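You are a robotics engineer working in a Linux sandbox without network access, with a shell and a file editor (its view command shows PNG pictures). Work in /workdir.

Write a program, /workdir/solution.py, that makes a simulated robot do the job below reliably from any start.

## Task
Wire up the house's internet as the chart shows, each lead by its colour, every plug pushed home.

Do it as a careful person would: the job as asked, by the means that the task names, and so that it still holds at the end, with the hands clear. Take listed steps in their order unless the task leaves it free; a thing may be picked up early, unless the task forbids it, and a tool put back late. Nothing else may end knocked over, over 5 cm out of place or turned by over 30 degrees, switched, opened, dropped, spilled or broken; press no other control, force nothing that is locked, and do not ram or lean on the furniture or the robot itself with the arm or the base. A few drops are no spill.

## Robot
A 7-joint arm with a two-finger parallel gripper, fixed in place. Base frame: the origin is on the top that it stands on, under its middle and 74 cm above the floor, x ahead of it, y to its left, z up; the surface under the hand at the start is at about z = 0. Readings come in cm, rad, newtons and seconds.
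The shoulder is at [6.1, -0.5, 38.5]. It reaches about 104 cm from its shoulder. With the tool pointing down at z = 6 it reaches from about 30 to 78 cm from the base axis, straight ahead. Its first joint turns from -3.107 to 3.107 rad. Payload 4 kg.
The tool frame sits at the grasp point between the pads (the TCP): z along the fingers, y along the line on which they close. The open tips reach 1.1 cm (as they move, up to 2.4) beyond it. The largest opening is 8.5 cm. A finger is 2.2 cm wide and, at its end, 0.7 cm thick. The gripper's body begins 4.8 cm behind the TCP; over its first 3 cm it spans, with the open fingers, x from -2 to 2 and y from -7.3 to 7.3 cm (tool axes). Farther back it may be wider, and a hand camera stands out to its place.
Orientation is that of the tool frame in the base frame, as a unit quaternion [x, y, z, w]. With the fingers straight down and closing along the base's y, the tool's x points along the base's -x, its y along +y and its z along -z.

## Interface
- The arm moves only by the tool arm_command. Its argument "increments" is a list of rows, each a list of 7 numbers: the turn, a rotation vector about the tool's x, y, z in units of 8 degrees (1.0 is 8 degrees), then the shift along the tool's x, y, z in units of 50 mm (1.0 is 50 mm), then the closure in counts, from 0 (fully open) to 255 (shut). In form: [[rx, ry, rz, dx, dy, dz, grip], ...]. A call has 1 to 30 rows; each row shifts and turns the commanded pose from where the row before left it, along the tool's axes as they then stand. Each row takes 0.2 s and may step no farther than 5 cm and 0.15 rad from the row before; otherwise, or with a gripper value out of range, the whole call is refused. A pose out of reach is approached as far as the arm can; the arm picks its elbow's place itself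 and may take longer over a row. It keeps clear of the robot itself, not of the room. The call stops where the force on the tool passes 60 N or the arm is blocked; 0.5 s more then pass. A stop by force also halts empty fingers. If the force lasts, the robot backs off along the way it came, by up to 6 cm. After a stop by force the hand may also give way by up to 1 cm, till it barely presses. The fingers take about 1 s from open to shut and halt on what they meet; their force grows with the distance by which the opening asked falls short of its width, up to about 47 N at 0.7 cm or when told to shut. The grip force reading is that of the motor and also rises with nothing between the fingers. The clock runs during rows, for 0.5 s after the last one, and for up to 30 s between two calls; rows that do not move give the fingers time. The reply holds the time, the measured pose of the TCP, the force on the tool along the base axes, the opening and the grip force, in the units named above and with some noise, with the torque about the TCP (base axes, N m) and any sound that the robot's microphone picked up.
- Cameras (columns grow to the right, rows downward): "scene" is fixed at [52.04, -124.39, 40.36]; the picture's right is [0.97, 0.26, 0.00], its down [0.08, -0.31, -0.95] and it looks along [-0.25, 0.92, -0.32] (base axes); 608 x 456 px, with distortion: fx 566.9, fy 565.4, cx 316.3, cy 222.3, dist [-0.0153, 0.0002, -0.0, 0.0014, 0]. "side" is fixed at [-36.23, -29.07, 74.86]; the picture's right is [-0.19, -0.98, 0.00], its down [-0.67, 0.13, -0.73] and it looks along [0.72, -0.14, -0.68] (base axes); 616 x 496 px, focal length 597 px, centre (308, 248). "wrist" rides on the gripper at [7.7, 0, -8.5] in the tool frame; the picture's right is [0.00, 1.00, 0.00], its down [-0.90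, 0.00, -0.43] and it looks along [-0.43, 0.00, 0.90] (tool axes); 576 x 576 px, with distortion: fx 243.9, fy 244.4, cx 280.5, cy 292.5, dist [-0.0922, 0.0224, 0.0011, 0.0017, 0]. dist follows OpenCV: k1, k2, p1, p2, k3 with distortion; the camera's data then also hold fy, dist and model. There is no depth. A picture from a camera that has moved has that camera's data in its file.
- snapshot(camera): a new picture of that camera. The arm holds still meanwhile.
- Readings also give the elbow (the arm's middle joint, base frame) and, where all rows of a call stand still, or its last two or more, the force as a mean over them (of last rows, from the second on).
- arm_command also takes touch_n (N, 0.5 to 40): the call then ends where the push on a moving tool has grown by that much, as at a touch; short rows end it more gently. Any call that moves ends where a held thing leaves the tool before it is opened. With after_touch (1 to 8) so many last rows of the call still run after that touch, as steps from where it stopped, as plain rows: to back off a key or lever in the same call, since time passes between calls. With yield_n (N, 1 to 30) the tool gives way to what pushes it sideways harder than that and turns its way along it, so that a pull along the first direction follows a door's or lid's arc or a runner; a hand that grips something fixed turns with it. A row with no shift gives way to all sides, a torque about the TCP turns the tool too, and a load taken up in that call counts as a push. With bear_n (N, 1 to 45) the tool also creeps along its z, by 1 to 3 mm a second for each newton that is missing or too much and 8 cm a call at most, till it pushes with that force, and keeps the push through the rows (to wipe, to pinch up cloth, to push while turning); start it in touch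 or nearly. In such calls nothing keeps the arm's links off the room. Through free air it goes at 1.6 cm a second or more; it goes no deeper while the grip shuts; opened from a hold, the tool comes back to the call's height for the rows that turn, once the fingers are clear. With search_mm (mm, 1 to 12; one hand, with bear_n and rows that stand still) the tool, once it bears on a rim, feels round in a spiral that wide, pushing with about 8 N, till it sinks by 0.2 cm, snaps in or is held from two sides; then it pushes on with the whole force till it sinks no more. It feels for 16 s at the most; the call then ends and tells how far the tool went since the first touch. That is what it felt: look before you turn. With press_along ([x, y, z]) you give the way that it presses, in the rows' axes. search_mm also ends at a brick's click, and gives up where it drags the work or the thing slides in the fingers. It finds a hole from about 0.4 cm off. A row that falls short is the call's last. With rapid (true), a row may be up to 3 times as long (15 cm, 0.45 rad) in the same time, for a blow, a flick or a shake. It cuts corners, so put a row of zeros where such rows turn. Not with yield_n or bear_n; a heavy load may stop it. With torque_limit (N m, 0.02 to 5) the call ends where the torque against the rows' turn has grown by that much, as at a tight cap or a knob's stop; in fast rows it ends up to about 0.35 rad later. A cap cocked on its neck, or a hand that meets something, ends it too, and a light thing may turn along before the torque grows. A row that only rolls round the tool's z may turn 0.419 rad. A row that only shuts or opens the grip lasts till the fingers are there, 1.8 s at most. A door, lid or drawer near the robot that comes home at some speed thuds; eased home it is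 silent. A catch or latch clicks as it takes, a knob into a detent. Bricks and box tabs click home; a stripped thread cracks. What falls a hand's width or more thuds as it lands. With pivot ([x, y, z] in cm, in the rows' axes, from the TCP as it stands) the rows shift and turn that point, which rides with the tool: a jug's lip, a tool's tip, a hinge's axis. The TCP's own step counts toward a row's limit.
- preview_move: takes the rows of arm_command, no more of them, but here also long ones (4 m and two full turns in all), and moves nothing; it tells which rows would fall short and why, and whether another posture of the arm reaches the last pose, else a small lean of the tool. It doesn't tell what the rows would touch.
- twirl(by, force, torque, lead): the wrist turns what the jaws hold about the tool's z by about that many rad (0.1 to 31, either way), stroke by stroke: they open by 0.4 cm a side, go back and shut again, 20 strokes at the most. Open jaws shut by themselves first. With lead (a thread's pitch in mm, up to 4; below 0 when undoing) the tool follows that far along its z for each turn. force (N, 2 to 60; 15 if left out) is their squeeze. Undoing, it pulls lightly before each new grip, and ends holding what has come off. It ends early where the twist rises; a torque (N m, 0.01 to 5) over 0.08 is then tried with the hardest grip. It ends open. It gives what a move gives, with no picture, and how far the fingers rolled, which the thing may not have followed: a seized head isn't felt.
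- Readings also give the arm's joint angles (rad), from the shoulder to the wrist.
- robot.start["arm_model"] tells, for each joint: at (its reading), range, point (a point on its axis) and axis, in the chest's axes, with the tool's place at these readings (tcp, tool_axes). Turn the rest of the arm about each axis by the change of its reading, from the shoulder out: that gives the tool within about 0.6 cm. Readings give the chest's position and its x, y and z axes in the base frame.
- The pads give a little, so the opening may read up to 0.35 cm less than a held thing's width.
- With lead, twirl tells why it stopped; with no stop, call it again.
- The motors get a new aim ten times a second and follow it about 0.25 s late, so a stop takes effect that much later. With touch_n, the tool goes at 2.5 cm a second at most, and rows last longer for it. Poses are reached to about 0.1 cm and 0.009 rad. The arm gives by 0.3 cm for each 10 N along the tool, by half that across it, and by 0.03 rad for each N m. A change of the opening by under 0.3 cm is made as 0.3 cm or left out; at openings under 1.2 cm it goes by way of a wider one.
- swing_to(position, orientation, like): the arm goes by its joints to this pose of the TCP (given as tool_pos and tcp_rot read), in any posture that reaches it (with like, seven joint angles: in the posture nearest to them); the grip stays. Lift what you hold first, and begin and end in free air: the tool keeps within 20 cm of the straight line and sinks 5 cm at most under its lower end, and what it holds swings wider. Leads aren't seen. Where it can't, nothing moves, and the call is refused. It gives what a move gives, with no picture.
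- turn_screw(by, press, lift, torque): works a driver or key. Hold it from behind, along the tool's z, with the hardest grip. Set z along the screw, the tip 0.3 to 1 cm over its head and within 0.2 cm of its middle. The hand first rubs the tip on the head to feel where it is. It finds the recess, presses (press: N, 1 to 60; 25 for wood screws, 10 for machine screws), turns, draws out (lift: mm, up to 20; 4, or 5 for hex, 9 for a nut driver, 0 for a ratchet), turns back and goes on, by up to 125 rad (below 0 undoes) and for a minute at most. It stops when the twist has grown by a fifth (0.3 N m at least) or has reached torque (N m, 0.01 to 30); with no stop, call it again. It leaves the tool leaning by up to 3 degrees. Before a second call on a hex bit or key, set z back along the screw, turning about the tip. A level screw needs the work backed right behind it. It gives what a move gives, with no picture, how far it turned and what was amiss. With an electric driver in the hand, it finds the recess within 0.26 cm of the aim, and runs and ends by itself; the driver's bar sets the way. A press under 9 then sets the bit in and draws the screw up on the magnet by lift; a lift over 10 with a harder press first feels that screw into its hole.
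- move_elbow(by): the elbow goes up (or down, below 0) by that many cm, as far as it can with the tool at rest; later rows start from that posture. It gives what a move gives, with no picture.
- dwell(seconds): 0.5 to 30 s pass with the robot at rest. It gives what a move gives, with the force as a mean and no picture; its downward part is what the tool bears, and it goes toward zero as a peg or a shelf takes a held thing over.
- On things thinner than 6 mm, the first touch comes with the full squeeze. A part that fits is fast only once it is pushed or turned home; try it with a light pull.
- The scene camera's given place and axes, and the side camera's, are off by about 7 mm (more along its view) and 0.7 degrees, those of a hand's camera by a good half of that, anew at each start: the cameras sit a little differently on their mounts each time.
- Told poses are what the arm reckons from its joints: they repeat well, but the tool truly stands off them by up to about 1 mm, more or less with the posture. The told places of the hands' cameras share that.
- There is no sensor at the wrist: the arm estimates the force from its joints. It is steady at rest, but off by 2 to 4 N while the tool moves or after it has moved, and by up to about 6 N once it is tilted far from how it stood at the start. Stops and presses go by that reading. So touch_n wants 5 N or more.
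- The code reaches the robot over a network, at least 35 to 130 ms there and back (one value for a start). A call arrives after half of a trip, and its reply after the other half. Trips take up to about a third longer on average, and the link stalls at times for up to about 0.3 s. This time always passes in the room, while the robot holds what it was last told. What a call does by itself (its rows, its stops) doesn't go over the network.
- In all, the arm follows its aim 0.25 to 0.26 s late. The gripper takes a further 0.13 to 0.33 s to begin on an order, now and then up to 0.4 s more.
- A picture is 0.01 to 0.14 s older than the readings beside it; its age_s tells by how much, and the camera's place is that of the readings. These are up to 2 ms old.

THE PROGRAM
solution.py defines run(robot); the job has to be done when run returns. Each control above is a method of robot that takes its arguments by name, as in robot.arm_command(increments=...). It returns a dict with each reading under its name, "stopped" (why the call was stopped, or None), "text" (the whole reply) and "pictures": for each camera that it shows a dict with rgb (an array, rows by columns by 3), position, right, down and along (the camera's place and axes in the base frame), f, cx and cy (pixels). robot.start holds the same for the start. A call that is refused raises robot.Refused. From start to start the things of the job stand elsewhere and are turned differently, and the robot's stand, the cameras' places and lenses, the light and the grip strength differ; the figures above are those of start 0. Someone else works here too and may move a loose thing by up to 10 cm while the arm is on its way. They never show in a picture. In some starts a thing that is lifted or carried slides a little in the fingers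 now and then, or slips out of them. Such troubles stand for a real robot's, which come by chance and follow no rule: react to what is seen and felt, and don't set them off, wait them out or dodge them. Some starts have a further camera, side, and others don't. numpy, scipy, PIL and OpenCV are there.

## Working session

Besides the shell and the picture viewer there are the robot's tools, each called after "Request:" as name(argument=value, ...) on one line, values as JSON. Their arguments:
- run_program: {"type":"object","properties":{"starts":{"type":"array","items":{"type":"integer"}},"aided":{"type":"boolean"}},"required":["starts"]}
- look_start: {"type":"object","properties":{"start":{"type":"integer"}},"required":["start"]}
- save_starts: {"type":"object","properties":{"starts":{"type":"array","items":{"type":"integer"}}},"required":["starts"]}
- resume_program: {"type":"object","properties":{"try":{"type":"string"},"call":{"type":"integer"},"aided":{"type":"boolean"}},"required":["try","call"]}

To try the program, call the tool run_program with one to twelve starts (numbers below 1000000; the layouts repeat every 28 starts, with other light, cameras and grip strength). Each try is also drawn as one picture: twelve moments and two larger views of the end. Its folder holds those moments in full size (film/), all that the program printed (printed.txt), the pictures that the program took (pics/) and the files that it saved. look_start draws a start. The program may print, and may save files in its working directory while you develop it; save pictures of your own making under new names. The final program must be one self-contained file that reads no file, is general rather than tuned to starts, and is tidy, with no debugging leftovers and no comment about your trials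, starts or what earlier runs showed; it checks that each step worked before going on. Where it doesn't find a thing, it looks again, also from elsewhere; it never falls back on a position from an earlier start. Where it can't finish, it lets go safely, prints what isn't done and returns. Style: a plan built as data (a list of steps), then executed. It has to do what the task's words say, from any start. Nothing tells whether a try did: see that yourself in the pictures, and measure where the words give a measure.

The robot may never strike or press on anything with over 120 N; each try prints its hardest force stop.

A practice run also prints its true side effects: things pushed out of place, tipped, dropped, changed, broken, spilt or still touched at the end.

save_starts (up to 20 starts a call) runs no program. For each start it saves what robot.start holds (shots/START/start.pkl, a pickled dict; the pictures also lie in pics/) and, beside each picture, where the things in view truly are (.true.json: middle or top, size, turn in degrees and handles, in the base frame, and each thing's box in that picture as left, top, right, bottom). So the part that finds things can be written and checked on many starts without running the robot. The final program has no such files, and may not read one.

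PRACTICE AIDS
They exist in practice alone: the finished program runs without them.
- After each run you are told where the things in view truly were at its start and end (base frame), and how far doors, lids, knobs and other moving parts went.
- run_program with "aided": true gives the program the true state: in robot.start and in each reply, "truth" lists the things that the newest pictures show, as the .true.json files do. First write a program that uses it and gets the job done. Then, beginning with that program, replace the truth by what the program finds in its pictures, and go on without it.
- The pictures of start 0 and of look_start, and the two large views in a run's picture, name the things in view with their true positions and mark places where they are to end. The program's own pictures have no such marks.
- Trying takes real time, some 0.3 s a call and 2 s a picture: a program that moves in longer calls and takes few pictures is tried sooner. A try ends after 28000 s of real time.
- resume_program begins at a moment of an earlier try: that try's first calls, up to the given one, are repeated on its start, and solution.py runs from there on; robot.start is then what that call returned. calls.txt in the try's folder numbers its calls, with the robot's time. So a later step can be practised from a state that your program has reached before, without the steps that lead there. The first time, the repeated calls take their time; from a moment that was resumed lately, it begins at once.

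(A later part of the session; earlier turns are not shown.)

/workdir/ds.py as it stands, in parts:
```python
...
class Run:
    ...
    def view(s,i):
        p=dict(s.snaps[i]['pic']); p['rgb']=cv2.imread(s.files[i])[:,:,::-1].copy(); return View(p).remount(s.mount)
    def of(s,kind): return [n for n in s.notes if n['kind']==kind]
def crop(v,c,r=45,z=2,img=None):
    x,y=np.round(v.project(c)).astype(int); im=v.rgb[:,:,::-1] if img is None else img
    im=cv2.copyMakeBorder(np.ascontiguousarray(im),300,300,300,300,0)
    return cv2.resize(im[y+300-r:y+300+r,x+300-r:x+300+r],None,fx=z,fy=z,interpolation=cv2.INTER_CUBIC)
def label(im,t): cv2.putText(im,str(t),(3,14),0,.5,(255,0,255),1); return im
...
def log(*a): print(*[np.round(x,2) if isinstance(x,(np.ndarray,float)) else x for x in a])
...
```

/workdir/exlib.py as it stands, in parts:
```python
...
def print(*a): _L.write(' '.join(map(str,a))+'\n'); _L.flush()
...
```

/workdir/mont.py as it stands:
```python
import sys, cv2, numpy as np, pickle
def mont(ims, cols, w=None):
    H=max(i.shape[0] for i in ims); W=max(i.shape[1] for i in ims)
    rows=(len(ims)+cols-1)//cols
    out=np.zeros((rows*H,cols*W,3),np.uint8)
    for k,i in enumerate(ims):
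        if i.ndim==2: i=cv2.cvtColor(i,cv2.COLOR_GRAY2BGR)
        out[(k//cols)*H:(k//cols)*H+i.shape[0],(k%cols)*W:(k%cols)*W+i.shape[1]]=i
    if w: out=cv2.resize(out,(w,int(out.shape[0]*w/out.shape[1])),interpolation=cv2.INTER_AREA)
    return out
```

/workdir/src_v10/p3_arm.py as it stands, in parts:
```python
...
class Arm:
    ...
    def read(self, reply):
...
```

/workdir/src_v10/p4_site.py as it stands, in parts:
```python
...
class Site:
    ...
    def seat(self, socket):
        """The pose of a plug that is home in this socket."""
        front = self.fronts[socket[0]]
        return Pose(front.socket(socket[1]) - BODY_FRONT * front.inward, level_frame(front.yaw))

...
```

Request:
run_program(starts=[1024,1025,1026,1027,1028,1029,1030,1031,1032,1033,1034,1035])

```text
start 1024: the program ran to its end; ended at 1415 s after 1104 calls; force stops 0; side effects: none; picture: runs/049_start1024/film.png
truly, at the start (base frame, cm): yellow lead middle [13.7, -46.6, 0.4]; yellow plug middle [16.7, -34.4, 0.7], turned -33.0 degrees; yellow plug middle [23.5, -38.6, 0.7], turned -32.0 degrees; blue lead middle [24.4, -59.7, 0.5]; blue plug middle [31.6, -48.7, 0.7], turned -50.0 degrees; blue plug middle [35.7, -55.7, 0.7], turned -46.0 degrees; green lead middle [0.4, -46.1, 0.2]; green plug middle [8.5, -36.6, 0.7], turned -59.0 degrees; green plug middle [12.9, -43.5, 0.7], turned -60.0 degrees; red lead middle [32.8, -76.0, 0.3]; red plug middle [35.1, -63.6, 0.7], turned -29.0 degrees; red plug middle [42.1, -67.5, 0.7], turned -29.0 degrees; grey lead middle [22.3, -55.9, 0.4]; grey plug middle [28.6, -45.0, 0.7], turned -49.0 degrees; grey plug middle [33.9, -51.0, 0.7], turned -49.0 degrees
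truly, at the end (base frame, cm): yellow lead middle [14.8, -36.0, 1.8]; yellow plug middle [18.6, -23.2, 3.4], turned -45.0 degrees; yellow plug middle [27.4, -32.0, 3.4], turned -45.0 degrees; blue lead middle [31.1, -50.6, 1.8]; blue plug middle [30.4, -35.0, 3.4], turned -45.0 degrees; blue plug middle [46.9, -51.5, 3.4], turned -45.0 degrees; green lead middle [35.1, -53.8, 2.4]; green plug middle [32.7, -37.3, 3.4], turned -45.0 degrees; green plug middle [51.5, -56.1, 3.4], turned -46.0 degrees; red lead middle [31.5, -52.5, 1.7]; red plug middle [35.0, -39.6, 3.4], turned -45.0 degrees; red plug middle [44.5, -49.1, 3.4], turned -45.0 degrees; grey lead middle [39.7, -58.4, 1.8]; grey plug middle [37.4, -42.0, 3.4], turned -44.0 degrees; grey plug middle [56.1, -60.8, 3.4], turned -47.0 degrees; wiring chart middle [50.3, -20.4, 13.3], turned -52.0 degrees
grey lead: the plug does not go in
red lead: the plug slipped out of the fingers
green lead: the plug does not go in
green lead: the plug does not go in
All ten plugs are home.

start 1025: the program ran to its end; ended at 1133 s after 890 calls; force stops 0; side effects: none; picture: runs/049_start1025/film.png
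truly, at the start (base frame, cm): yellow lead middle [21.3, -52.0, 0.5]; yellow plug middle [26.6, -40.3, 0.7], turned -42.0 degrees; yellow plug middle [32.4, -46.1, 0.7], turned -44.0 degrees; blue lead middle [35.5, -63.1, 0.4]; blue plug middle [40.8, -51.7, 0.7], turned -44.0 degrees; blue plug middle [46.6, -57.2, 0.7], turned -44.0 degrees; green lead middle [11.3, -29.7, 0.4]; green plug middle [13.8, -17.4, 0.7], turned -30.0 degrees; green plug middle [20.8, -21.4, 0.7], turned -30.0 degrees; red lead middle [38.7, -74.9, 0.3]; red plug middle [43.0, -63.1, 0.7], turned -38.0 degrees; red plug middle [49.3, -68.0, 0.7], turned -39.0 degrees; grey lead middle [29.3, -48.2, 0.4]; grey plug middle [34.3, -36.7, 0.7], turned -42.0 degrees; grey plug middle [40.3, -42.0, 0.7], turned -42.0 degrees; wiring chart middle [58.2, -21.6, 13.3], turned -42.0 degrees
truly, at the end (base frame, cm): yellow lead middle [18.3, -32.4, 1.8]; yellow plug middle [22.1, -19.6, 3.4], turned -45.0 degrees; yellow plug middle [30.9, -28.5, 3.4], turned -45.0 degrees; blue lead middle [34.8, -47.1, 1.6]; blue plug middle [33.8, -31.4, 3.4], turned -47.0 degrees; blue plug middle [50.4, -48.0, 3.4], turned -45.0 degrees; green lead middle [38.6, -50.3, 2.4]; green plug middle [36.2, -33.8, 3.3], turned -45.0 degrees; green plug middle [55.0, -52.6, 3.4], turned -46.0 degrees; red lead middle [35.2, -49.2, 1.7]; red plug middle [38.6, -36.2, 3.4], turned -43.0 degrees; red plug middle [48.1, -45.6, 3.4], turned -46.0 degrees; grey lead middle [43.2, -54.8, 1.8]; grey plug middle [40.9, -38.5, 3.4], turned -44.0 degrees; grey plug middle [59.7, -57.3, 3.4], turned -46.0 degrees; wiring chart middle [58.2, -21.6, 13.3], turned -42.0 degrees
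grey lead: the plug does not go in
red lead: the fingers closed on nothing
red lead: the plug slipped out of the fingers
green lead: the fingers met something on their way down
All ten plugs are home.

start 1026: the program ran to its end; ended at 866 s after 673 calls; force stops 0; side effects: none; picture: runs/049_start1026/film.png
truly, at the start (base frame, cm): yellow lead middle [8.5, -42.8, 0.4]; yellow plug middle [14.0, -31.4, 0.7], turned -45.0 degrees; yellow plug middle [19.7, -37.0, 0.7], turned -45.0 degrees; blue lead middle [28.1, -64.0, 0.8]; blue plug middle [34.8, -53.5, 0.7], turned -53.0 degrees; blue plug middle [39.7, -59.8, 0.7], turned -53.0 degrees; green lead middle [-5.5, -34.3, 0.4]; green plug middle [4.5, -26.6, 0.7], turned -71.0 degrees; green plug middle [7.1, -34.2, 0.7], turned -71.0 degrees; red lead middle [23.8, -75.5, 0.3]; red plug middle [32.2, -66.2, 0.7], turned -60.0 degrees; red plug middle [36.1, -73.1, 0.7], turned -61.0 degrees; grey lead middle [10.6, -54.4, 0.4]; grey plug middle [16.4, -43.2, 0.7], turned -46.0 degrees; grey plug middle [21.9, -49.0, 0.7], turned -46.0 degrees; wiring chart middle [49.6, -23.9, 13.3], turned -50.0 degrees
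truly, at the end (base frame, cm): yellow lead middle [11.3, -39.5, 1.8]; yellow plug middle [15.0, -26.7, 3.4], turned -45.0 degrees; yellow plug middle [23.9, -35.6, 3.4], turned -45.0 degrees; blue lead middle [27.8, -54.3, 1.9]; blue plug middle [26.8, -38.5, 3.4], turned -46.0 degrees; blue plug middle [43.3, -55.0, 3.4], turned -45.0 degrees; green lead middle [31.5, -57.3, 2.5]; green plug middle [29.1, -40.9, 3.3], turned -46.0 degrees; green plug middle [47.9, -59.7, 3.4], turned -47.0 degrees; red lead middle [28.0, -56.1, 1.8]; red plug middle [31.5, -43.2, 3.4], turned -45.0 degrees; red plug middle [41.0, -52.7, 3.4], turned -45.0 degrees; grey lead middle [36.1, -61.9, 2.0]; grey plug middle [33.9, -45.5, 3.4], turned -44.0 degrees; grey plug middle [52.6, -64.3, 3.4], turned -46.0 degrees; wiring chart middle [49.6, -23.9, 13.3], turned -50.0 degrees
All ten plugs are home.

start 1027: the program ran to its end; ended at 1493 s after 1164 calls; force stops 0; side effects: none; picture: runs/049_start1027/film.png
truly, at the start (base frame, cm): yellow lead middle [7.6, -39.5, 0.5]; yellow plug middle [17.4, -32.6, 0.7], turned -77.0 degrees; yellow plug middle [20.7, -39.4, 0.7], turned -73.0 degrees; blue lead middle [32.9, -64.5, 0.4]; blue plug middle [36.5, -52.4, 0.7], turned -35.0 degrees; blue plug middle [43.0, -57.0, 0.7], turned -35.0 degrees; green lead middle [4.2, -32.0, 0.5]; green plug middle [10.3, -20.8, 0.7], turned -44.0 degrees; green plug middle [13.6, -25.3, 0.7], turned -33.0 degrees; red lead middle [38.6, -74.3, 0.4]; red plug middle [37.2, -61.8, 0.7], turned -11.0 degrees; red plug middle [45.0, -63.4, 0.7], turned -12.0 degrees; grey lead middle [26.9, -53.4, 0.4]; grey plug middle [27.7, -40.9, 0.7], turned -22.0 degrees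; grey plug middle [35.1, -43.9, 0.7], turned -22.0 degrees
truly, at the end (base frame, cm): yellow lead middle [22.7, -37.6, 3.1]; yellow plug middle [18.6, -23.2, 3.4], turned -45.0 degrees; yellow plug middle [27.4, -32.0, 3.4], turned -44.0 degrees; blue lead middle [31.9, -51.0, 1.4]; blue plug middle [30.4, -35.0, 3.4], turned -45.0 degrees; blue plug middle [46.8, -51.5, 3.4], turned -46.0 degrees; green lead middle [34.5, -49.6, 3.5]; green plug middle [32.7, -37.3, 3.4], turned -47.0 degrees; green plug middle [51.5, -56.1, 3.4], turned -47.0 degrees; red lead middle [31.6, -52.7, 1.7]; red plug middle [35.0, -39.7, 3.4], turned -45.0 degrees; red plug middle [44.5, -49.1, 3.4], turned -45.0 degrees; grey lead middle [40.0, -55.8, 2.8]; grey plug middle [37.4, -42.0, 3.4], turned -44.0 degrees; grey plug middle [56.1, -60.8, 3.4], turned -47.0 degrees; wiring chart middle [45.8, -17.1, 13.3], turned -39.0 degrees
grey lead: the plug has not stayed in its socket
grey lead: the arm met resistance on its way
blue lead: the fingers closed on nothing
blue lead: the arm met resistance on its way
All ten plugs are home.

start 1028: the program ran to its end; ended at 938 s after 727 calls; force stops 0; side effects: none; picture: runs/049_start1028/film.png
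truly, at the start (base frame, cm): yellow lead middle [28.9, -22.3, 0.4]; yellow plug middle [27.6, -9.7, 0.7], turned -13.0 degrees; yellow plug middle [35.4, -11.5, 0.7], turned -13.0 degrees; blue lead middle [56.4, -29.9, 0.5]; blue plug middle [51.0, -18.3, 0.7], turned 7.0 degrees; blue plug middle [59.0, -17.7, 0.7], turned 7.0 degrees; green lead middle [12.4, -21.4, 0.4]; green plug middle [14.8, -9.0, 0.7], turned -29.0 degrees; green plug middle [21.8, -13.0, 0.7], turned -29.0 degrees; red lead middle [80.8, -24.3, 0.4]; red plug middle [76.8, -12.3, 0.7], turned 0.0 degrees; red plug middle [84.8, -12.3, 0.7], turned 0.0 degrees; grey lead middle [50.3, -27.0, 0.4]; grey plug middle [46.5, -14.8, 0.7], turned -1.0 degrees; grey plug middle [54.4, -15.3, 0.7], turned 0.0 degrees
truly, at the end (base frame, cm): yellow lead middle [30.9, -20.0, 1.8]; yellow plug middle [24.5, -8.3, 3.4], turned 0.0 degrees; yellow plug middle [37.0, -8.3, 3.4], turned 0.0 degrees; blue lead middle [52.9, -18.8, 1.6]; blue plug middle [41.2, -8.3, 3.4], turned -1.0 degrees; blue plug middle [64.5, -8.3, 3.4], turned -1.0 degrees; green lead middle [57.9, -18.3, 2.4]; green plug middle [44.5, -8.3, 3.4], turned 0.0 degrees; green plug middle [71.1, -8.3, 3.4], turned -1.0 degrees; red lead middle [54.8, -19.9, 1.8]; red plug middle [47.9, -8.3, 3.4], turned 2.0 degrees; red plug middle [61.2, -8.3, 3.4], turned 0.0 degrees; grey lead middle [64.4, -18.2, 1.7]; grey plug middle [51.1, -8.3, 3.4], turned 1.0 degrees; grey plug middle [77.7, -8.3, 3.4], turned -2.0 degrees; wiring chart middle [47.7, 13.7, 13.3], turned 10.0 degrees
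blue lead: the fingers met something on their way down
All ten plugs are home.

start 1029: the program ran to its end; ended at 784 s after 582 calls; force stops 0; side effects: none; picture: runs/049_start1029/film.png
truly, at the start (base frame, cm): yellow lead middle [39.5, -31.2, 0.4]; yellow plug middle [34.4, -19.7, 0.7], turned 6.0 degrees; yellow plug middle [42.3, -18.9, 0.7], turned 6.0 degrees; blue lead middle [57.7, -38.0, 0.2]; blue plug middle [51.8, -26.8, 0.7], turned 9.0 degrees; blue plug middle [59.7, -25.5, 0.7], turned 9.0 degrees; green lead middle [24.4, -25.2, 0.4]; green plug middle [18.2, -14.3, 0.7], turned 11.0 degrees; green plug middle [26.1, -12.7, 0.7], turned 11.0 degrees; red lead middle [87.4, -25.1, 0.4]; red plug middle [77.5, -17.3, 0.7], turned 33.0 degrees; red plug middle [84.2, -12.9, 0.7], turned 33.0 degrees; grey lead middle [49.1, -25.0, 0.4]; grey plug middle [46.3, -12.7, 0.7], turned -6.0 degrees; grey plug middle [54.3, -13.6, 0.7], turned -6.0 degrees
truly, at the end (base frame, cm): yellow lead middle [36.5, -16.6, 3.2]; yellow plug middle [24.5, -8.3, 3.4], turned 0.0 degrees; yellow plug middle [37.0, -8.3, 3.4], turned 1.0 degrees; blue lead middle [52.9, -18.8, 1.5]; blue plug middle [41.2, -8.3, 3.4], turned 1.0 degrees; blue plug middle [64.5, -8.3, 3.4], turned -1.0 degrees; green lead middle [56.8, -18.0, 2.6]; green plug middle [44.6, -8.3, 3.4], turned 2.0 degrees; green plug middle [71.1, -8.3, 3.4], turned -1.0 degrees; red lead middle [55.5, -19.9, 1.7]; red plug middle [47.9, -8.3, 3.4], turned 2.0 degrees; red plug middle [61.3, -8.3, 3.4], turned 2.0 degrees; grey lead middle [64.3, -18.3, 2.2]; grey plug middle [51.1, -8.3, 3.4], turned 1.0 degrees; grey plug middle [77.7, -8.3, 3.4], turned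 -2.0 degrees; wiring chart middle [40.9, 15.7, 13.3], turned 4.0 degrees
green lead: the fingers met something on their way down
All ten plugs are home.

start 1030: the program ran to its end; ended at 799 s after 618 calls; force stops 0; side effects: none; picture: runs/049_start1030/film.png
truly, at the start (base frame, cm): yellow lead middle [18.0, -42.0, 0.4]; yellow plug middle [24.7, -31.4, 0.7], turned -51.0 degrees; yellow plug middle [29.8, -37.5, 0.7], turned -51.0 degrees; blue lead middle [20.7, -56.1, 0.4]; blue plug middle [30.7, -48.1, 0.8], turned -68.0 degrees; blue plug middle [32.9, -55.4, 0.7], turned -68.0 degrees; green lead middle [8.4, -46.0, 0.4]; green plug middle [12.6, -34.9, 0.7], turned -43.0 degrees; green plug middle [19.2, -38.5, 0.7], turned -40.0 degrees; red lead middle [43.0, -69.9, 0.4]; red plug middle [48.5, -58.5, 0.7], turned -44.0 degrees; red plug middle [54.2, -64.1, 0.7], turned -44.0 degrees; grey lead middle [28.4, -49.8, 0.4]; grey plug middle [35.4, -39.3, 0.7], turned -52.0 degrees; grey plug middle [40.3, -45.6, 0.7], turned -52.0 degrees
truly, at the end (base frame, cm): yellow lead middle [18.3, -32.4, 1.8]; yellow plug middle [22.1, -19.6, 3.4], turned -45.0 degrees; yellow plug middle [30.9, -28.5, 3.4], turned -45.0 degrees; blue lead middle [34.7, -47.1, 1.8]; blue plug middle [33.9, -31.4, 3.4], turned -46.0 degrees; blue plug middle [50.4, -48.0, 3.4], turned -45.0 degrees; green lead middle [38.6, -50.3, 2.4]; green plug middle [36.3, -33.8, 3.4], turned -45.0 degrees; green plug middle [55.0, -52.6, 3.4], turned -47.0 degrees; red lead middle [34.8, -48.8, 1.7]; red plug middle [38.6, -36.1, 3.4], turned -45.0 degrees; red plug middle [48.1, -45.6, 3.4], turned -45.0 degrees; grey lead middle [43.3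, -54.9, 1.8]; grey plug middle [40.9, -38.5, 3.4], turned -44.0 degrees; grey plug middle [59.7, -57.3, 3.4], turned -46.0 degrees; wiring chart middle [63.9, -29.0, 13.3], turned -36.0 degrees
All ten plugs are home.

start 1031: the program ran to its end; ended at 1146 s after 883 calls; force stops 1, the hardest at 60 N; side effects: none; picture: runs/049_start1031/film.png
truly, at the start (base frame, cm): yellow lead middle [7.1, -43.9, 0.4]; yellow plug middle [14.1, -34.9, 0.7], turned 152.0 degrees; yellow plug middle [18.1, -41.0, 1.1], turned 94.0 degrees; blue lead middle [16.9, -59.2, 0.4]; blue plug middle [23.8, -48.2, 0.7], turned -50.0 degrees; blue plug middle [28.3, -54.8, 0.8], turned -48.0 degrees; green lead middle [-0.3, -29.9, 0.4]; green plug middle [3.4, -17.5, 0.7], turned -34.0 degrees; green plug middle [9.6, -22.7, 0.7], turned -34.0 degrees; red lead middle [29.6, -60.2, 0.4]; red plug middle [38.8, -51.9, 0.7], turned -68.0 degrees; red plug middle [42.3, -59.1, 0.7], turned -66.0 degrees; grey lead middle [18.6, -47.5, 0.5]; grey plug middle [26.3, -37.5, 0.7], turned -58.0 degrees; grey plug middle [30.5, -44.3, 0.7], turned -58.0 degrees; wiring chart middle [46.2, -16.6, 13.3], turned -39.0 degrees
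truly, at the end (base frame, cm): yellow lead middle [12.0, -31.3, 2.2]; yellow plug middle [15.0, -19.6, 3.4], turned 135.0 degrees; yellow plug middle [23.8, -28.5, 3.4], turned 134.0 degrees; blue lead middle [27.7, -47.1, 1.6]; blue plug middle [26.8, -31.4, 3.4], turned -46.0 degrees; blue plug middle [43.3, -47.9, 3.4], turned -46.0 degrees; green lead middle [31.1, -49.5, 2.4]; green plug middle [29.1, -33.8, 3.3], turned -45.0 degrees; green plug middle [47.9, -52.6, 3.4], turned -47.0 degrees; red lead middle [28.2, -49.3, 1.8]; red plug middle [31.5, -36.2, 3.4], turned -43.0 degrees; red plug middle [41.0, -45.6, 3.4], turned -45.0 degrees; grey lead middle [36.3, -55.0, 1.9]; grey plug middle [33.9, -38.5, 3.4], turned -43.0 degrees; grey plug middle [52.6, -57.2, 3.4], turned -47.0 degrees; wiring chart middle [46.2, -16.6, 13.3], turned -39.0 degrees
grey lead: the fingers closed on more than the plug
green lead: the plug does not go in
green lead: the arm met resistance on its way
green lead: the arm met resistance on its way
All ten plugs are home.

start 1032: the program ran to its end; ended at 831 s after 610 calls; force stops 0; side effects: none; picture: runs/049_start1032/film.png
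truly, at the start (base frame, cm): yellow lead middle [17.1, -39.2, 0.4]; yellow plug middle [21.4, -27.3, 0.7], turned -38.0 degrees; yellow plug middle [27.6, -32.3, 0.7], turned -38.0 degrees; blue lead middle [32.3, -52.8, 0.4]; blue plug middle [40.2, -43.0, 0.7], turned -58.0 degrees; blue plug middle [44.5, -49.8, 0.7], turned -58.0 degrees; green lead middle [8.8, -23.8, 0.4]; green plug middle [13.4, -12.1, 0.7], turned -40.0 degrees; green plug middle [19.5, -17.2, 0.7], turned -40.0 degrees; red lead middle [44.6, -58.3, 0.4]; red plug middle [54.2, -50.1, 0.7], turned -68.0 degrees; red plug middle [57.2, -57.5, 0.7], turned -68.0 degrees; grey lead middle [26.4, -44.4, 0.4]; grey plug middle [32.3, -33.3, 0.7], turned -46.0 degrees; grey plug middle [37.8, -39.0, 0.7], turned -46.0 degrees
truly, at the end (base frame, cm): yellow lead middle [18.3, -25.4, 1.8]; yellow plug middle [22.1, -12.6, 3.4], turned -45.0 degrees; yellow plug middle [30.9, -21.4, 3.4], turned -45.0 degrees; blue lead middle [34.7, -40.1, 1.6]; blue plug middle [33.9, -24.4, 3.4], turned -44.0 degrees; blue plug middle [50.4, -40.9, 3.4], turned -46.0 degrees; green lead middle [38.6, -43.2, 2.4]; green plug middle [36.2, -26.7, 3.3], turned -45.0 degrees; green plug middle [55.1, -45.5, 3.4], turned -45.0 degrees; red lead middle [35.1, -42.1, 1.8]; red plug middle [38.6, -29.1, 3.4], turned -43.0 degrees; red plug middle [48.1, -38.5, 3.4], turned -46.0 degrees; grey lead middle [43.3, -47.8, 1.8]; grey plug middle [40.9, -31.4, 3.4], turned -44.0 degrees; grey plug middle [59.7, -50.2, 3.4], turned -47.0 degrees
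All ten plugs are home.

start 1033: the program ran to its end; ended at 943 s after 748 calls; force stops 0; side effects: none; picture: runs/049_start1033/film.png
truly, at the start (base frame, cm): yellow lead middle [21.9, -35.6, 0.4]; yellow plug middle [31.2, -26.9, 0.7], turned -65.0 degrees; yellow plug middle [34.5, -34.2, 0.7], turned -65.0 degrees; blue lead middle [41.9, -65.8, 0.5]; blue plug middle [43.4, -53.2, 0.7], turned -26.0 degrees; blue plug middle [50.6, -56.8, 0.7], turned -26.0 degrees; green lead middle [7.0, -33.0, 0.4]; green plug middle [18.0, -26.8, 0.7], turned -79.0 degrees; green plug middle [19.5, -34.7, 0.7], turned -79.0 degrees; red lead middle [47.4, -67.1, 0.4]; red plug middle [56.2, -57.9, 0.7], turned -62.0 degrees; red plug middle [59.8, -65.1, 0.7], turned -61.0 degrees; grey lead middle [35.6, -52.9, 0.4]; grey plug middle [40.1, -41.1, 0.7], turned -40.0 degrees; grey plug middle [46.3, -46.2, 0.7], turned -40.0 degrees
truly, at the end (base frame, cm): yellow lead middle [25.4, -32.4, 1.8]; yellow plug middle [29.2, -19.6, 3.4], turned -45.0 degrees; yellow plug middle [38.0, -28.5, 3.4], turned -45.0 degrees; blue lead middle [41.9, -47.1, 1.7]; blue plug middle [41.0, -31.5, 3.4], turned -45.0 degrees; blue plug middle [57.5, -48.0, 3.4], turned -45.0 degrees; green lead middle [45.7, -50.3, 2.4]; green plug middle [43.3, -33.8, 3.4], turned -45.0 degrees; green plug middle [62.1, -52.6, 3.4], turned -47.0 degrees; red lead middle [42.3, -49.2, 1.8]; red plug middle [45.6, -36.1, 3.4], turned -44.0 degrees; red plug middle [55.1, -45.6, 3.4], turned -46.0 degrees; grey lead middle [50.5, -55.1, 1.9]; grey plug middle [48.0, -38.5, 3.4], turned -43.0 degrees; grey plug middle [66.8, -57.3, 3.4], turned -46.0 degrees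; wiring chart middle [62.8, -19.0, 13.3], turned -51.0 degrees
red lead: the plug does not go in
All ten plugs are home.

start 1034: the program ran to its end; ended at 1194 s after 887 calls; force stops 0; side effects: none; picture: runs/049_start1034/film.png
truly, at the start (base frame, cm): yellow lead middle [17.7, -39.8, 0.4]; yellow plug middle [24.9, -29.4, 0.7], turned -53.0 degrees; yellow plug middle [29.7, -35.8, 0.7], turned -53.0 degrees; blue lead middle [29.1, -57.4, 0.5]; blue plug middle [34.8, -46.0, 0.7], turned -45.0 degrees; blue plug middle [40.3, -51.8, 0.7], turned -46.0 degrees; green lead middle [9.8, -32.5, 0.4]; green plug middle [10.9, -19.9, 0.7], turned -23.0 degrees; green plug middle [18.2, -23.1, 0.7], turned -23.0 degrees; red lead middle [41.9, -75.6, 0.3]; red plug middle [46.8, -64.0, 0.7], turned -42.0 degrees; red plug middle [52.8, -69.3, 0.7], turned -42.0 degrees; grey lead middle [29.3, -52.2, 0.4]; grey plug middle [33.8, -41.2, 0.7], turned -46.0 degrees; grey plug middle [40.8, -45.4, 0.7], turned -43.0 degrees
truly, at the end (base frame, cm): yellow lead middle [18.3, -32.4, 1.8]; yellow plug middle [22.1, -19.6, 3.4], turned -45.0 degrees; yellow plug middle [30.9, -28.5, 3.4], turned -45.0 degrees; blue lead middle [34.5, -46.9, 1.6]; blue plug middle [33.9, -31.5, 3.4], turned -44.0 degrees; blue plug middle [50.4, -47.9, 3.4], turned -46.0 degrees; green lead middle [38.8, -50.4, 2.4]; green plug middle [36.2, -33.8, 3.4], turned -45.0 degrees; green plug middle [55.0, -52.6, 3.4], turned -47.0 degrees; red lead middle [35.3, -49.3, 1.7]; red plug middle [38.6, -36.1, 3.4], turned -44.0 degrees; red plug middle [48.1, -45.6, 3.4], turned -45.0 degrees; grey lead middle [43.2, -54.8, 1.8]; grey plug middle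 [40.9, -38.5, 3.4], turned -44.0 degrees; grey plug middle [59.7, -57.3, 3.4], turned -46.0 degrees; wiring chart middle [57.6, -18.3, 13.3], turned -38.0 degrees
green lead: the plug does not go in
green lead: the plug has not stayed in its socket
All ten plugs are home.

start 1035: the program ran to its end; ended at 1053 s after 856 calls; force stops 0; side effects: none; picture: runs/049_start1035/film.png
truly, at the start (base frame, cm): yellow lead middle [9.8, -48.6, 0.5]; yellow plug middle [15.3, -37.4, 0.7], turned -45.0 degrees; yellow plug middle [21.3, -43.0, 0.7], turned -48.0 degrees; blue lead middle [27.5, -62.2, 0.6]; blue plug middle [37.1, -53.8, 0.7], turned -74.0 degrees; blue plug middle [39.4, -61.5, 0.7], turned -74.0 degrees; green lead middle [5.1, -44.7, 0.4]; green plug middle [12.6, -34.5, 0.7], turned -55.0 degrees; green plug middle [17.2, -41.1, 0.7], turned -54.0 degrees; red lead middle [26.4, -76.0, 0.3]; red plug middle [31.2, -64.3, 0.7], turned -41.0 degrees; red plug middle [37.3, -69.6, 0.7], turned -41.0 degrees; grey lead middle [15.9, -56.1, 0.4]; grey plug middle [24.1, -46.2, 0.7], turned -57.0 degrees; grey plug middle [27.9, -53.2, 0.7], turned -59.0 degrees
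truly, at the end (base frame, cm): yellow lead middle [11.3, -39.5, 1.8]; yellow plug middle [15.0, -26.7, 3.4], turned -45.0 degrees; yellow plug middle [23.9, -35.5, 3.4], turned -45.0 degrees; blue lead middle [28.1, -54.5, 1.8]; blue plug middle [26.8, -38.5, 3.4], turned -46.0 degrees; blue plug middle [43.3, -55.0, 3.4], turned -46.0 degrees; green lead middle [31.4, -57.3, 2.5]; green plug middle [29.2, -40.9, 3.4], turned -45.0 degrees; green plug middle [47.9, -59.7, 3.4], turned -47.0 degrees; red lead middle [28.2, -56.4, 1.8]; red plug middle [31.5, -43.2, 3.4], turned -44.0 degrees; red plug middle [41.0, -52.7, 3.4], turned -45.0 degrees; grey lead middle [35.8, -61.7, 2.0]; grey plug middle [33.8, -45.6, 3.4], turned -43.0 degrees; grey plug middle [52.6, -64.3, 3.4], turned -47.0 degrees; wiring chart middle [42.3, -20.3, 13.3], turned -44.0 degrees
red lead: the arm met resistance on its way
green lead: the plug has not stayed in its socket
All ten plugs are home.
```

View /workdir/runs/049_start1031/film.png

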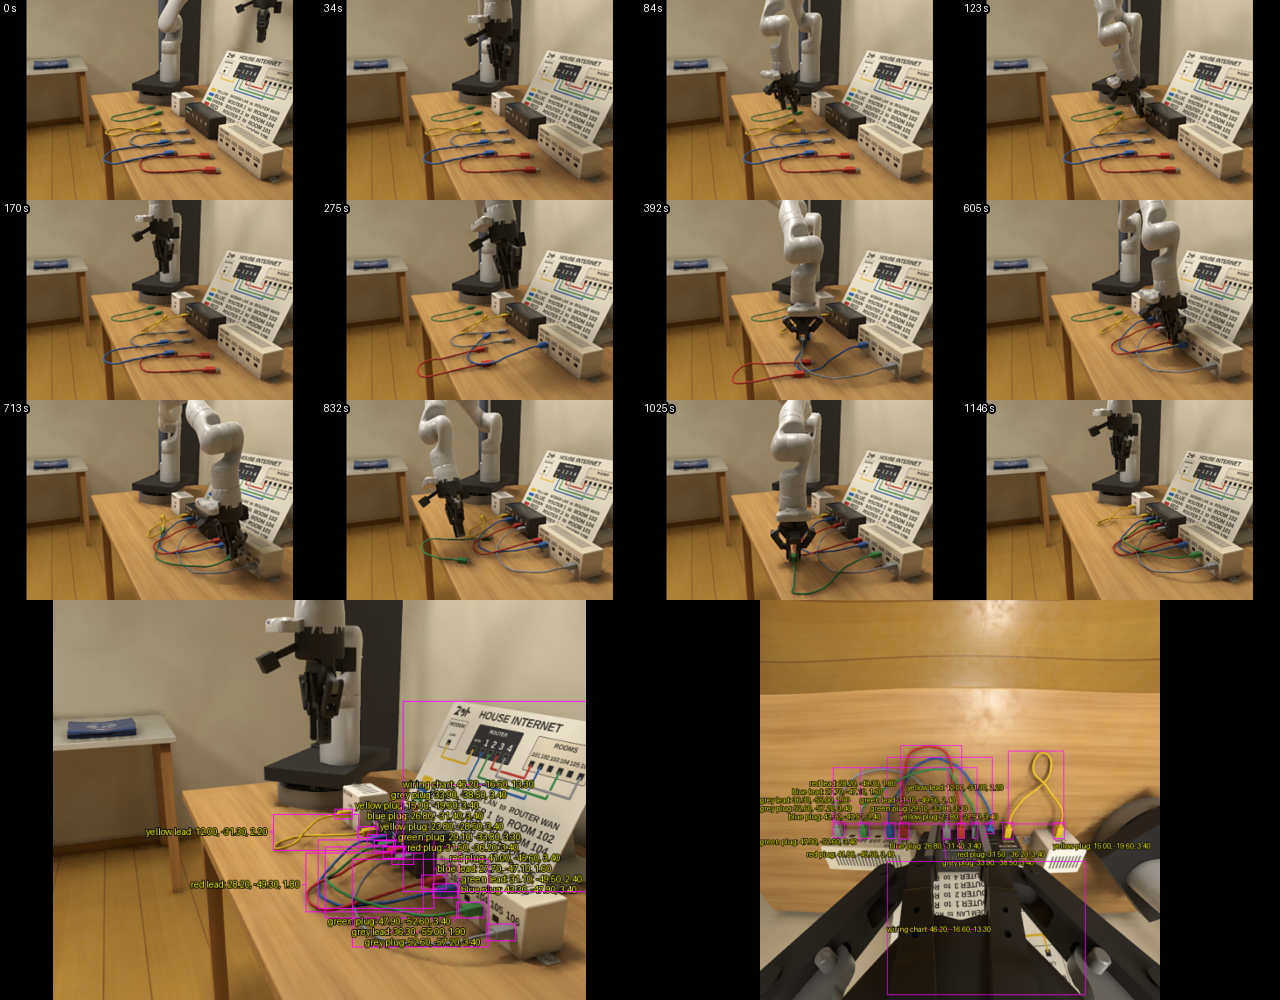

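```bash
cd /workdir && python - <<'E'
from ds import *
for d in ('040_start667','028_start51','042_start761'):
    r=Run(d)
    for i in (r.of('site')[0]['snap']+3,len(r.snaps)-1):
        for t in r.snaps[i]['truth'] or []:
            if t['name'] in ('yellow plug',): print(d,i,{k:(np.round(v,1).tolist() if not isinstance(v,(str,dict,type(None))) else v) for k,v in t.items() if k!='box'})
    print(re.findall('heard: snap',open(r.d+'/log.txt').read()).__len__() if (re:=__import__('re')) else 0)
E
ls runs/049_start1031/pics | tail -12
```

```text
040_start667 13 {'name': 'yellow plug', 'centre': [14.1, -34.9, 0.7], 'size': [1.6, 1.4, 5.1], 'yaw': 152.0, 'tilt': 90, 'foot_top_z': [0.0, 1.4]}
040_start667 13 {'name': 'yellow plug', 'centre': [18.1, -41.0, 1.1], 'size': [1.6, 1.4, 5.1], 'yaw': 94.0, 'tilt': 98, 'foot_top_z': [-0.1, 2.2]}
040_start667 144 {'name': 'yellow plug', 'centre': [15.0, -19.6, 3.4], 'size': [1.6, 1.4, 5.1], 'yaw': 135.0, 'tilt': 91, 'foot_top_z': [2.6, 4.1]}
040_start667 144 {'name': 'yellow plug', 'centre': [23.8, -28.5, 3.4], 'size': [1.6, 1.4, 5.1], 'yaw': 134.0, 'tilt': 90, 'foot_top_z': [2.7, 4.1]}
10
028_start51 13 {'name': 'yellow plug', 'centre': [14.1, -34.9, 0.7], 'size': [1.6, 1.4, 5.1], 'yaw': 152.0, 'tilt': 90, 'foot_top_z': [0.0, 1.4]}
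028_start51 13 {'name': 'yellow plug', 'centre': [18.1, -41.0, 1.1], 'size': [1.6, 1.4, 5.1], 'yaw': 94.0, 'tilt': 98, 'foot_top_z': [-0.1, 2.2]}
028_start51 143 {'name': 'yellow plug', 'centre': [14.9, -19.6, 3.3], 'size': [1.6, 1.4, 5.1], 'yaw': 133.0, 'tilt': 92, 'foot_top_z': [2.5, 4.1]}
028_start51 143 {'name': 'yellow plug', 'centre': [23.8, -28.5, 3.4], 'size': [1.6, 1.4, 5.1], 'yaw': 134.0, 'tilt': 91, 'foot_top_z': [2.6, 4.1]}
10
042_start761 13 {'name': 'yellow plug', 'centre': [31.4, -34.2, 0.7], 'size': [1.6, 1.4, 5.1], 'yaw': -44.0, 'tilt': 90, 'foot_top_z': [0.0, 1.4]}
042_start761 13 {'name': 'yellow plug', 'centre': [37.2, -39.8, 0.7], 'size': [1.6, 1.4, 5.1], 'yaw': -44.0, 'tilt': 90, 'foot_top_z': [0.0, 1.4]}
042_start761 152 {'name': 'yellow plug', 'centre': [22.1, -19.7, 3.5], 'size': [1.6, 1.4, 5.1], 'yaw': -45.0, 'tilt': 88, 'foot_top_z': [2.7, 4.3]}
042_start761 152 {'name': 'yellow plug', 'centre': [30.9, -28.5, 3.4], 'size': [1.6, 1.4, 5.1], 'yaw': -45.0, 'tilt': 90, 'foot_top_z': [2.7, 4.1]}
10
926_wrist.json
926_wrist.png
929_wrist.json
929_wrist.png
932_wrist.json
932_wrist.png
936_wrist.json
936_wrist.png
939_wrist.json
939_wrist.png
942_wrist.json
942_wrist.png
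```

```bash
cd /workdir && python - <<'E'
from ds import *
ims=[]
for d in ('040_start667','042_start761'):
    r=Run(d); ex=[n for n in r.of('examine') if n['colour']=='yellow']
    n=ex[0]
    for i in range(n['snap']-3,n['snap']): ims.append(label(crop(r.view(i),n['place'],40,4),d[9:]))
    s=r.site.seat(('modem','LAN')).place
    i=min(range(3,12),key=lambda i:np.linalg.norm(r.view(i).place-s)); ims.append(label(crop(r.view(i),s+1.3*r.site.pose.frame[:,1],40,4),'socket'))
cv2.imwrite('tmp/a.png',mont(ims,4))
E
```

```text
(no output)
```

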